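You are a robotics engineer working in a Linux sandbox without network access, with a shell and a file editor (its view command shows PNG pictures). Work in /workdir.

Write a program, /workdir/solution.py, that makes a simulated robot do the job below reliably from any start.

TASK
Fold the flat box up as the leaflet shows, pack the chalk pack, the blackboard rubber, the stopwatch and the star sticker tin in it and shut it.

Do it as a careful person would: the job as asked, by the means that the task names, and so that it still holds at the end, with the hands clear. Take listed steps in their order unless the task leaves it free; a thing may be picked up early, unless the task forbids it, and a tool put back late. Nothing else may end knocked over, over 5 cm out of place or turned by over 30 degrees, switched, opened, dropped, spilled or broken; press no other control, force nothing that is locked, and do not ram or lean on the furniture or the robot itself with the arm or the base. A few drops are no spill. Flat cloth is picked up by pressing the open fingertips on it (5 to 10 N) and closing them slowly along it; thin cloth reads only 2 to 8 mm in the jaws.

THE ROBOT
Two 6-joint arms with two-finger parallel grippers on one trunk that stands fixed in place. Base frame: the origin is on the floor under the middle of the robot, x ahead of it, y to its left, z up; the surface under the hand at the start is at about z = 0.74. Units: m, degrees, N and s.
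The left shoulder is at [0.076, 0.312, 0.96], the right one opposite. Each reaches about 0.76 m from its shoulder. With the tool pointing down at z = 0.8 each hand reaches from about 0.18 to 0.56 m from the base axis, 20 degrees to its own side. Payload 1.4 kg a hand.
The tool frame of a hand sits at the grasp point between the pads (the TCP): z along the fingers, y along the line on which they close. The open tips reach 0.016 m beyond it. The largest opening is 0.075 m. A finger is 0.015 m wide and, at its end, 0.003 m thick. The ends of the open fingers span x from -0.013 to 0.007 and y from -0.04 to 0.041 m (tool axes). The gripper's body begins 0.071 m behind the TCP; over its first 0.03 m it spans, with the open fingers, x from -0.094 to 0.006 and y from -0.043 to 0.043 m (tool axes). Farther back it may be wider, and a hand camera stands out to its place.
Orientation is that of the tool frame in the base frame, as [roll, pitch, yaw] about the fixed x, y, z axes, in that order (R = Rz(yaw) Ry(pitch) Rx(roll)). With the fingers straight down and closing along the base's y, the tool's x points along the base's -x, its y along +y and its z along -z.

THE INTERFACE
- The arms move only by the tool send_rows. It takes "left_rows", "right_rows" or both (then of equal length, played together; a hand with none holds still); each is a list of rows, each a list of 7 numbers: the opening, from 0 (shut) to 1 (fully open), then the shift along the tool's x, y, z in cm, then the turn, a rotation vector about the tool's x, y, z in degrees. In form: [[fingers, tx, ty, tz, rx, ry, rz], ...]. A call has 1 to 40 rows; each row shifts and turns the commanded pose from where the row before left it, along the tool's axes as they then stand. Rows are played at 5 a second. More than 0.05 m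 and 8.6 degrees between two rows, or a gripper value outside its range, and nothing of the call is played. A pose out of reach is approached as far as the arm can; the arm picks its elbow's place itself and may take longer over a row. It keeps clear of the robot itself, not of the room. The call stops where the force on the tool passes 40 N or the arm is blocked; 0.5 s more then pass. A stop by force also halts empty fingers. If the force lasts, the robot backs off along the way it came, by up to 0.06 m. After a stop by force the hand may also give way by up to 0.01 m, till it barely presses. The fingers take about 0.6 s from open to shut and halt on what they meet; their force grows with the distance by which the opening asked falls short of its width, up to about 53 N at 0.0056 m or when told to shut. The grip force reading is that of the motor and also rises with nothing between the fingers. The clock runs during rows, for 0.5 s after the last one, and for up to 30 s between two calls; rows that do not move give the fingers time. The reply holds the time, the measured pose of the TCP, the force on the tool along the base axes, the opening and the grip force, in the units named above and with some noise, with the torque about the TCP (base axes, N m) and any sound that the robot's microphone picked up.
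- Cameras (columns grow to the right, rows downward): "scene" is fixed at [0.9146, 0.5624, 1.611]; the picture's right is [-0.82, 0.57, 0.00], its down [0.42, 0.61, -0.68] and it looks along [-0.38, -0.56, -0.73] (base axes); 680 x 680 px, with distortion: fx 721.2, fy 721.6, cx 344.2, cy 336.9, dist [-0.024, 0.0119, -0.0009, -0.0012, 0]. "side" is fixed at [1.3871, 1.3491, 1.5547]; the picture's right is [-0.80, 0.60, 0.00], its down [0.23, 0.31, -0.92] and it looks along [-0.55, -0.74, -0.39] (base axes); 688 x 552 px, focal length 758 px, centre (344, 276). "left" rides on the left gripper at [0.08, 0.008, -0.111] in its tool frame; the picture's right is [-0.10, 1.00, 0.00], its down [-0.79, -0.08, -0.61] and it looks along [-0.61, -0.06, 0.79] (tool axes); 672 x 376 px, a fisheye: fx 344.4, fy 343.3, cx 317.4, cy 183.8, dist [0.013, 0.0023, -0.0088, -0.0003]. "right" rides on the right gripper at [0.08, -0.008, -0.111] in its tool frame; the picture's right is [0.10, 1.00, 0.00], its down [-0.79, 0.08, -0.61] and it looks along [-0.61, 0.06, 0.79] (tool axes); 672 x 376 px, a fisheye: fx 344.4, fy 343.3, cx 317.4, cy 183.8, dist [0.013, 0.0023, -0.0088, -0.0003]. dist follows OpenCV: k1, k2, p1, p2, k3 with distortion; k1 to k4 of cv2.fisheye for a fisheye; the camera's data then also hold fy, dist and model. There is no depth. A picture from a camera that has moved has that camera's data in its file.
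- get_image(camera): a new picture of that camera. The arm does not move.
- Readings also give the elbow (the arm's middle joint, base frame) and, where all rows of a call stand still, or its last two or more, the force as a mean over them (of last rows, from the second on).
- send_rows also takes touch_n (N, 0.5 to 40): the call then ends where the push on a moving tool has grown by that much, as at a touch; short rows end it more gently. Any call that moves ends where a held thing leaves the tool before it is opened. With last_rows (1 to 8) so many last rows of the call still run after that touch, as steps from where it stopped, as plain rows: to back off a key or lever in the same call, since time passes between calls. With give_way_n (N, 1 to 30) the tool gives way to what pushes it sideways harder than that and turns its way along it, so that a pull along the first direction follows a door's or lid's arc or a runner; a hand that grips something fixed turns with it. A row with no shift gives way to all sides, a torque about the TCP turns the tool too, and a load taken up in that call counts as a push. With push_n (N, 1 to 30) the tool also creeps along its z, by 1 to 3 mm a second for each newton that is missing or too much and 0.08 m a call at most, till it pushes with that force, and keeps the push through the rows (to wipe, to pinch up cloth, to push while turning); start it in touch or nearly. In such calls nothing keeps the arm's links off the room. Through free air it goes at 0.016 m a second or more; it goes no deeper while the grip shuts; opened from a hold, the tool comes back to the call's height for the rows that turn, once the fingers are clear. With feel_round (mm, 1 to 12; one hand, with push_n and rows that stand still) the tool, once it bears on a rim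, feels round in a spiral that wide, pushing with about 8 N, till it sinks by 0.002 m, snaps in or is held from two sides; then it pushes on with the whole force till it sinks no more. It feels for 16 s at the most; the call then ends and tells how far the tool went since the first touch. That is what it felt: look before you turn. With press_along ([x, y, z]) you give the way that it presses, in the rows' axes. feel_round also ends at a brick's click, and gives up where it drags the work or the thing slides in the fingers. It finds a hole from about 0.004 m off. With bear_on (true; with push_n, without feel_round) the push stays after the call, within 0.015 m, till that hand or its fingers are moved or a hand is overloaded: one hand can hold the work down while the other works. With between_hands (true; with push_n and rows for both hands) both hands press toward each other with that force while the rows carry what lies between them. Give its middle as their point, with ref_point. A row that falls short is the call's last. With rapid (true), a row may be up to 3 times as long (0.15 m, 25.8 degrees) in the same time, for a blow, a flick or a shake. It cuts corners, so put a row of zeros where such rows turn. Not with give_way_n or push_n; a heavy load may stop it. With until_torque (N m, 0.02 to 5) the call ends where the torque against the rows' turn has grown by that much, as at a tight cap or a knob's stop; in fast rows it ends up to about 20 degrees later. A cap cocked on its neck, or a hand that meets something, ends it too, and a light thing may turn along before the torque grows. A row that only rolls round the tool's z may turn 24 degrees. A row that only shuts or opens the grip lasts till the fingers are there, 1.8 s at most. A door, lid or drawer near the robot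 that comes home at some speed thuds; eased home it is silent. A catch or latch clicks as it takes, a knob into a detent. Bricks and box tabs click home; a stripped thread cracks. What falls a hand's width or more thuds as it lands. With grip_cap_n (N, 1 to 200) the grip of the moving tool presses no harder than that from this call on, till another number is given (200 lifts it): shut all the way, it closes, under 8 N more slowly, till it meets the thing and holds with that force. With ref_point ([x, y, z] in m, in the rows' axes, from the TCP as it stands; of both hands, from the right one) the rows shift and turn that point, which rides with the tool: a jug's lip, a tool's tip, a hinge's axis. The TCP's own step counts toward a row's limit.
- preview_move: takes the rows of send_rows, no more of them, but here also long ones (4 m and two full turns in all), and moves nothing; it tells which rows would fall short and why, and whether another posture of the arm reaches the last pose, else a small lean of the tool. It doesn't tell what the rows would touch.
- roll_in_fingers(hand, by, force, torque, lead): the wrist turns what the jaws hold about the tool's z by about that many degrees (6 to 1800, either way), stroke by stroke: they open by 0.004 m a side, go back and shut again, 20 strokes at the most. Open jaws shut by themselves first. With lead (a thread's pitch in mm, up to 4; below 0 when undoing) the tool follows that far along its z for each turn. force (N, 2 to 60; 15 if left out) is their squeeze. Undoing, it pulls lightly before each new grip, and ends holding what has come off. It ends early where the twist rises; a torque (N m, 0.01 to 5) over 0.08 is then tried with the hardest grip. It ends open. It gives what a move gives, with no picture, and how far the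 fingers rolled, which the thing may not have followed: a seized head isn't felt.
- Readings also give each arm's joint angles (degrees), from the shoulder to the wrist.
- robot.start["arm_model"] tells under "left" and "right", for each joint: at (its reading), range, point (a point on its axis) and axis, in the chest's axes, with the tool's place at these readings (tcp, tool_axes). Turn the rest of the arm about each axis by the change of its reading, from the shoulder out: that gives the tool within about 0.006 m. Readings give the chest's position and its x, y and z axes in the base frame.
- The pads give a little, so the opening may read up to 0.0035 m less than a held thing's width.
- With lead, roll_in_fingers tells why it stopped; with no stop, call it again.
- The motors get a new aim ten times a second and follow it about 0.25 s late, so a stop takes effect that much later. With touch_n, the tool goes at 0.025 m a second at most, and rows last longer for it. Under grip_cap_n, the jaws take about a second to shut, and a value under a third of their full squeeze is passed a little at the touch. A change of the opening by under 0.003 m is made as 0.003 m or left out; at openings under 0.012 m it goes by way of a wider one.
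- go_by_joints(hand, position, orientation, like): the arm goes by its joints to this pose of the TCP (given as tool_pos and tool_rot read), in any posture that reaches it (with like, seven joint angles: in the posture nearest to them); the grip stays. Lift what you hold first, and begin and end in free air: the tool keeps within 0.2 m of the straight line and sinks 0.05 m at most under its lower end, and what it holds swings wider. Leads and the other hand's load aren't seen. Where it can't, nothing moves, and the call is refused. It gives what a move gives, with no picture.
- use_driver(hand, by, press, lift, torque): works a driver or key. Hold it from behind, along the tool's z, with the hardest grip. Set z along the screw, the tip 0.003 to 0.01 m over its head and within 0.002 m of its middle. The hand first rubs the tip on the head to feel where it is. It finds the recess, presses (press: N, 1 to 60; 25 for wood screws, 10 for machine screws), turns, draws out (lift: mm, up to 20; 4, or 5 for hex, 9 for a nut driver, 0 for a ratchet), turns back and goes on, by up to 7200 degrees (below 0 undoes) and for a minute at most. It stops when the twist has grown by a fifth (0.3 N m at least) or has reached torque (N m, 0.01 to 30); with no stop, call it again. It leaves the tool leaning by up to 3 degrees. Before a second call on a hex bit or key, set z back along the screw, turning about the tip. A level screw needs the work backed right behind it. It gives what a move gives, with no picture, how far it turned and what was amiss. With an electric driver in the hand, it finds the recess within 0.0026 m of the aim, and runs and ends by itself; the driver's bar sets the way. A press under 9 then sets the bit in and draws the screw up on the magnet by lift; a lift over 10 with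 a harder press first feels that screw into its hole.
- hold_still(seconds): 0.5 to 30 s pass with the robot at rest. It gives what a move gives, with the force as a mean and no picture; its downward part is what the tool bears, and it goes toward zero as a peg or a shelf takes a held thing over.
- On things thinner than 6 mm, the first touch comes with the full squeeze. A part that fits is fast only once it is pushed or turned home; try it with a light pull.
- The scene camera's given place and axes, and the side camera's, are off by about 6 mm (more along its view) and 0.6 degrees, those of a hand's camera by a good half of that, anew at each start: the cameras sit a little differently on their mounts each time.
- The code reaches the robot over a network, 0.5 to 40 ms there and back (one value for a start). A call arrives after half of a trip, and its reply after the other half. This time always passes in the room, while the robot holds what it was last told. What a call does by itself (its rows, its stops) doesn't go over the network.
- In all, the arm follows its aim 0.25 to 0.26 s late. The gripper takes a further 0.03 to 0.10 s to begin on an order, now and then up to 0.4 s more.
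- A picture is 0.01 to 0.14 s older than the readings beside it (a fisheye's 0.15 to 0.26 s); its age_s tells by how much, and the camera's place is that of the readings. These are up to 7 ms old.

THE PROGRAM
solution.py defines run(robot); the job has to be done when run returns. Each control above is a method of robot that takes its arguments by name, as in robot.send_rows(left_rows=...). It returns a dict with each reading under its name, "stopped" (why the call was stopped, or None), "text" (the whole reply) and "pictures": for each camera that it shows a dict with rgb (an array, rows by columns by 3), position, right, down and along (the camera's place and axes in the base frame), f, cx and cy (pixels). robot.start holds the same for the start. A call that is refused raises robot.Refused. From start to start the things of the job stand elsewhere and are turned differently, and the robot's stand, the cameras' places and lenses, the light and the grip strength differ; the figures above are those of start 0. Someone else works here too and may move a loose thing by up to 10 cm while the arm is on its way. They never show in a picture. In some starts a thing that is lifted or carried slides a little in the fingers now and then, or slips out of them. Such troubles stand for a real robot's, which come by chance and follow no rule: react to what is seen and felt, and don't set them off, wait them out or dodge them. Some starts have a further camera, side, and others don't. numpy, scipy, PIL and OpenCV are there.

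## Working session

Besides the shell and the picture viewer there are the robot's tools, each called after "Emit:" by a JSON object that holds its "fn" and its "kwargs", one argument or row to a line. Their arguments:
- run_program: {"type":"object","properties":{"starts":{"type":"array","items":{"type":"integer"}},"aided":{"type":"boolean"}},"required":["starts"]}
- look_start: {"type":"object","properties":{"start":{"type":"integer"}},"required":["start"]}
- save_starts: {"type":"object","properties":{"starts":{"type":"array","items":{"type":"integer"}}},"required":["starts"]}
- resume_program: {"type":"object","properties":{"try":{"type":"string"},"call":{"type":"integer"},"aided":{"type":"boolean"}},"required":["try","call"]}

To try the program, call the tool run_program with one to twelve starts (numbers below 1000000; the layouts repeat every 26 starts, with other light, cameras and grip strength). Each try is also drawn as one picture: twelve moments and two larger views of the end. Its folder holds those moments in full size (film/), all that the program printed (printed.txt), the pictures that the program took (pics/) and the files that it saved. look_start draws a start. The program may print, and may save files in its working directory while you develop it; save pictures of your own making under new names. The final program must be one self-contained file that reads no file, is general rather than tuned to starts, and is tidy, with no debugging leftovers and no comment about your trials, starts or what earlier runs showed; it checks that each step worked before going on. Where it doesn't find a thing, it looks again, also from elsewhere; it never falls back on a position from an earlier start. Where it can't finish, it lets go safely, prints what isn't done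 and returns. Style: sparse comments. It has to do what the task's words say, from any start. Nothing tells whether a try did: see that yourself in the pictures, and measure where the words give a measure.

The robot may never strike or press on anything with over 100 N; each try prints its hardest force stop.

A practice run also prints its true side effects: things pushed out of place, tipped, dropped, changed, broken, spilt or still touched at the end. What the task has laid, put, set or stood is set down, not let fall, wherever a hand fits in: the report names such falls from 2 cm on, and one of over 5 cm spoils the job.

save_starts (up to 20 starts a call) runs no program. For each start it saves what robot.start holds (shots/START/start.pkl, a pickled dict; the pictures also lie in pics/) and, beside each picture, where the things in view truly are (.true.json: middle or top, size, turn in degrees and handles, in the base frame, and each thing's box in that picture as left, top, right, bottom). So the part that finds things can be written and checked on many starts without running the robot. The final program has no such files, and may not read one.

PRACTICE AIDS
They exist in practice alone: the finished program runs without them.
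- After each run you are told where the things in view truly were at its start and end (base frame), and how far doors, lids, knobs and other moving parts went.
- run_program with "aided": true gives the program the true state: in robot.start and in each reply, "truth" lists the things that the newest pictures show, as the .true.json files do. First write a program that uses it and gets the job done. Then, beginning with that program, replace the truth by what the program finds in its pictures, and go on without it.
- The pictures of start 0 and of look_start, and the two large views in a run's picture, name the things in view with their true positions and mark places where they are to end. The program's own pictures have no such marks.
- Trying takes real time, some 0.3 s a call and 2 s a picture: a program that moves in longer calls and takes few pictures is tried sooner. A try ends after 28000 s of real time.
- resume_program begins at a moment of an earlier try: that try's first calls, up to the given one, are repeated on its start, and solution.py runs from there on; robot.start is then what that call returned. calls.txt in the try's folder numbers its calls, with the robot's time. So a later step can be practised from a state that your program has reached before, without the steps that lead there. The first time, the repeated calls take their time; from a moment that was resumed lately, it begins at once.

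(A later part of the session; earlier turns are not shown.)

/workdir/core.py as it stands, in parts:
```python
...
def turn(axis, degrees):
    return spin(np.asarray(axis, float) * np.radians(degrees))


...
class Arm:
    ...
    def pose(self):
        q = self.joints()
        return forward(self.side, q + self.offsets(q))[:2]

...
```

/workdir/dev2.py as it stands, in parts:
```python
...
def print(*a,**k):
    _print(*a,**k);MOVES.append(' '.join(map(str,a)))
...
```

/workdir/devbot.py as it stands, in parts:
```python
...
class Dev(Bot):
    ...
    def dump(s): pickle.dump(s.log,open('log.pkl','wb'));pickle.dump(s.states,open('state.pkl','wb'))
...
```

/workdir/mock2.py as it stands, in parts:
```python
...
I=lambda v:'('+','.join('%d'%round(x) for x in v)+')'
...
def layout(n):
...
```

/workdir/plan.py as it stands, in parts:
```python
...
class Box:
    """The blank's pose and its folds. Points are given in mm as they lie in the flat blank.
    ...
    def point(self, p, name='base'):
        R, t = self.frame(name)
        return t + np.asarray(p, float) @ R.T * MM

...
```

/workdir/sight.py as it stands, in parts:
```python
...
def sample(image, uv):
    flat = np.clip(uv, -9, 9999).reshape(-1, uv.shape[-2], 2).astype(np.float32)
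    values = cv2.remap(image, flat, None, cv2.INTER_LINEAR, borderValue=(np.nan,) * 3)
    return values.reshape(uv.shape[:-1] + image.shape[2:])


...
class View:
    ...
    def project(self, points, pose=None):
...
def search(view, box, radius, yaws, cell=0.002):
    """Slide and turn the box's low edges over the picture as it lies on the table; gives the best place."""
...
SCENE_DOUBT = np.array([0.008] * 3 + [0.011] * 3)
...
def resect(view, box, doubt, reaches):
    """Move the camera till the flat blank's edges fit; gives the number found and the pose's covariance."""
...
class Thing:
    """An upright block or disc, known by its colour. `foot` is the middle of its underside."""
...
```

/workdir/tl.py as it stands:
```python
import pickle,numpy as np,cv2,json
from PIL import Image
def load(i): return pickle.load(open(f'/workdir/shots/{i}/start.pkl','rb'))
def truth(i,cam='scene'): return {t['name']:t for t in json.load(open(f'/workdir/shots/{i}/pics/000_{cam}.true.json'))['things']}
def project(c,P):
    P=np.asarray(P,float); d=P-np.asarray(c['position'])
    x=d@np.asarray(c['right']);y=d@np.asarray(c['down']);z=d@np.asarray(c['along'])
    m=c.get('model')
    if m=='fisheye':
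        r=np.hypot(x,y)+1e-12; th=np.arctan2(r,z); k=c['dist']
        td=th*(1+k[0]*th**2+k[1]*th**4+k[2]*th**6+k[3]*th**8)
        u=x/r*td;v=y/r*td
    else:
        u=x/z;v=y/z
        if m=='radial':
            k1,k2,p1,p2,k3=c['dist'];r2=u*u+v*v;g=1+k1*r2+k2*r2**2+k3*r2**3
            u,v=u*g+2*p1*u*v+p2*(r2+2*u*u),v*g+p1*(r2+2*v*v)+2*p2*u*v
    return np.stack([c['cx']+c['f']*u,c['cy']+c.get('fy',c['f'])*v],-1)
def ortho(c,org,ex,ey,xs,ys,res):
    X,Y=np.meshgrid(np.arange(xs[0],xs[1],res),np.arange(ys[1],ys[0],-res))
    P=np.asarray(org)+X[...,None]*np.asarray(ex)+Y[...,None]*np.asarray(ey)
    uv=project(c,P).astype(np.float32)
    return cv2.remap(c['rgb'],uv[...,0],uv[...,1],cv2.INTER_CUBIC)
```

View /workdir/v/a.png

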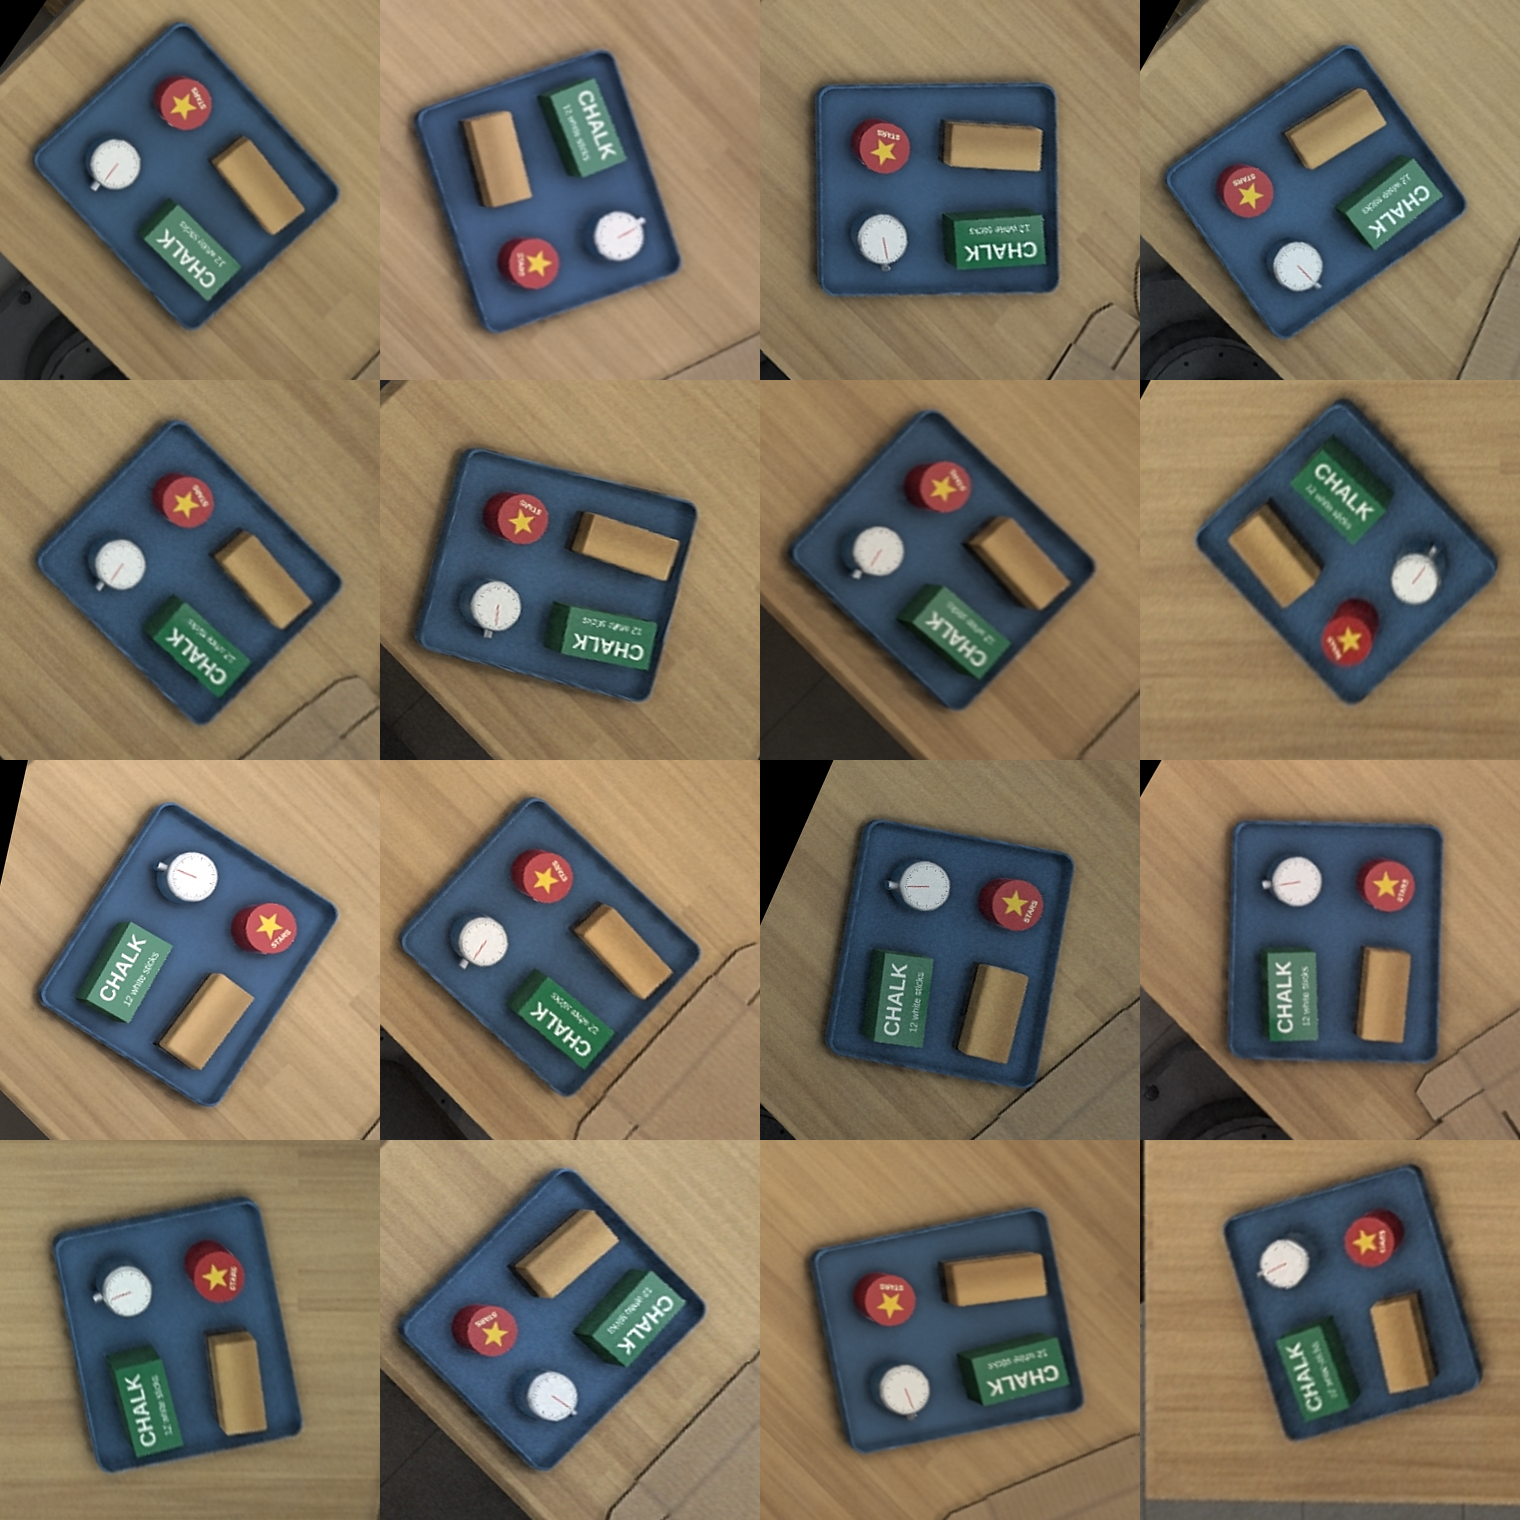

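```bash
cd /workdir; export OMP_NUM_THREADS=1 OPENBLAS_NUM_THREADS=1
cat > t7.py <<'E'
import sys;sys.argv=['','']
from mock2 import *
def scene(n):
    v=View(load(n)['pictures']['scene']);fb=truth(n)['flat box'];box=Box([*fb['centre'][:2],.74],fb['yaw']);b=search(v,box,.05,range(-4,5))[1]
    Q=turn(Z,box.yaw-b.yaw);v.pose=box.origin+Q@(v.pose[0]-b.origin),Q@v.pose[1];resect(v,box,SCENE_DOUBT,(8,5,3));return v
if __name__=='__main__':
  P={}
  for n in range(26):
    v=scene(n);T=truth(n);out=f'{n:2}';P[n]=v.pose
    for k,pts in(('chalk pack',[(0,-21,20),(42,0,20)]),('blackboard rubber',[(0,0,21)]),('stopwatch',[(12,0,18)]),('star sticker tin',[(18,0,19)])):
        if k in T:
            t=T[k];th=Thing((1,1,1),None,[*t['centre'][:2],.744],t['yaw'])
            for p in pts[:1]: out+=' '+k[:2]+I(sample(v.soft,v.project(th.point([p])))[0,0] if 0 else v.soft[tuple(np.rint(v.project(th.point(p))[::-1]).astype(int))])
    tr=layout(n)[1]
    for p in((0,0,4),(0,-140,0)): out+=' '+I(v.soft[tuple(np.clip(np.rint(v.project(tr.point(p))[::-1]).astype(int),0,679))])
    print(out)
  pickle.dump(P,open('v/poses.pkl','wb'))
E
python t7.py
```

```text
 0 ch(71,105,97) bl(161,133,90) st(222,226,223) st(169,78,81) (60,86,112) (177,154,114)
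 1 ch(105,147,132) bl(192,158,118) st(237,235,240) st(180,80,86) (70,97,133) (175,148,116)
 2 ch(74,122,101) bl(162,137,96) st(205,213,216) st(157,73,78) (61,88,118) (169,149,112)
 3 ch(78,125,106) bl(167,145,103) st(206,220,223) st(156,72,78) (62,91,121) (156,138,104)
 4 ch(87,124,104) bl(192,153,105) st(249,242,239) st(190,87,90) (76,101,129) (196,162,120)
 5 ch(49,96,79) bl(156,130,87) st(219,224,222) st(164,74,77) (59,85,110) (157,135,99)
 6 ch(94,135,109) bl(177,146,99) st(230,232,225) st(172,83,83) (66,91,113) (169,143,102)
 7 ch(58,102,80) bl(164,134,90) st(215,217,211) st(164,74,76) (65,89,114) (175,149,109)
 8 ch(130,168,149) bl(200,166,118) st(206,208,210) st(178,87,89) (69,95,123) (186,158,118)
 9 ch(68,104,85) bl(155,122,81) st(210,205,195) st(157,70,69) (57,77,95) (165,137,95)
10 ch(55,99,81) bl(163,128,82) st(220,222,213) st(143,49,48) (59,83,106) (171,146,104)
11 ch(89,132,115) bl(180,152,111) st(220,227,230) st(167,83,89) (67,95,127) (162,143,110)
12 ch(101,146,133) bl(193,159,115) st(255,255,255) st(200,92,99) (80,110,146) (185,155,118)
13 ch(112,155,137) bl(191,159,115) st(243,245,249) st(188,97,90) (72,100,133) (180,154,117)
14 ch(46,111,76) bl(188,149,98) st(242,236,229) st(188,81,82) (70,93,119) (202,166,121)
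15 ch(41,83,70) bl(133,112,78) st(182,192,195) st(135,63,67) (50,76,103) (131,116,88)
16 ch(81,112,101) bl(171,134,90) st(229,222,219) st(171,75,78) (65,86,114) (181,149,111)
17 ch(75,113,97) bl(153,124,85) st(202,203,201) st(155,70,73) (59,82,106) (159,137,101)
18 ch(50,104,82) bl(154,130,86) st(216,229,228) st(151,55,58) (58,87,116) (149,130,96)
19 ch(85,130,114) bl(180,151,111) st(225,234,241) st(168,79,86) (67,98,132) (176,155,121)
20 ch(62,106,79) bl(165,130,84) st(218,213,201) st(165,71,70) (63,84,104) (169,139,97)
21 ch(72,99,88) bl(157,119,77) st(221,209,196) st(160,70,69) (58,75,94) (156,122,83)
22 ch(59,78,63) bl(140,108,73) st(149,144,135) st(134,65,62) (51,67,82) (155,127,88)
23 ch(48,104,75) bl(173,141,93) st(228,228,221) st(174,78,80) (63,87,110) (183,155,111)
24 ch(67,109,82) bl(164,128,81) st(227,220,212) st(164,63,63) (62,85,107) (166,136,96)
25 ch(92,135,105) bl(173,140,90) st(229,227,216) st(165,69,68) (67,91,112) (190,159,111)
```

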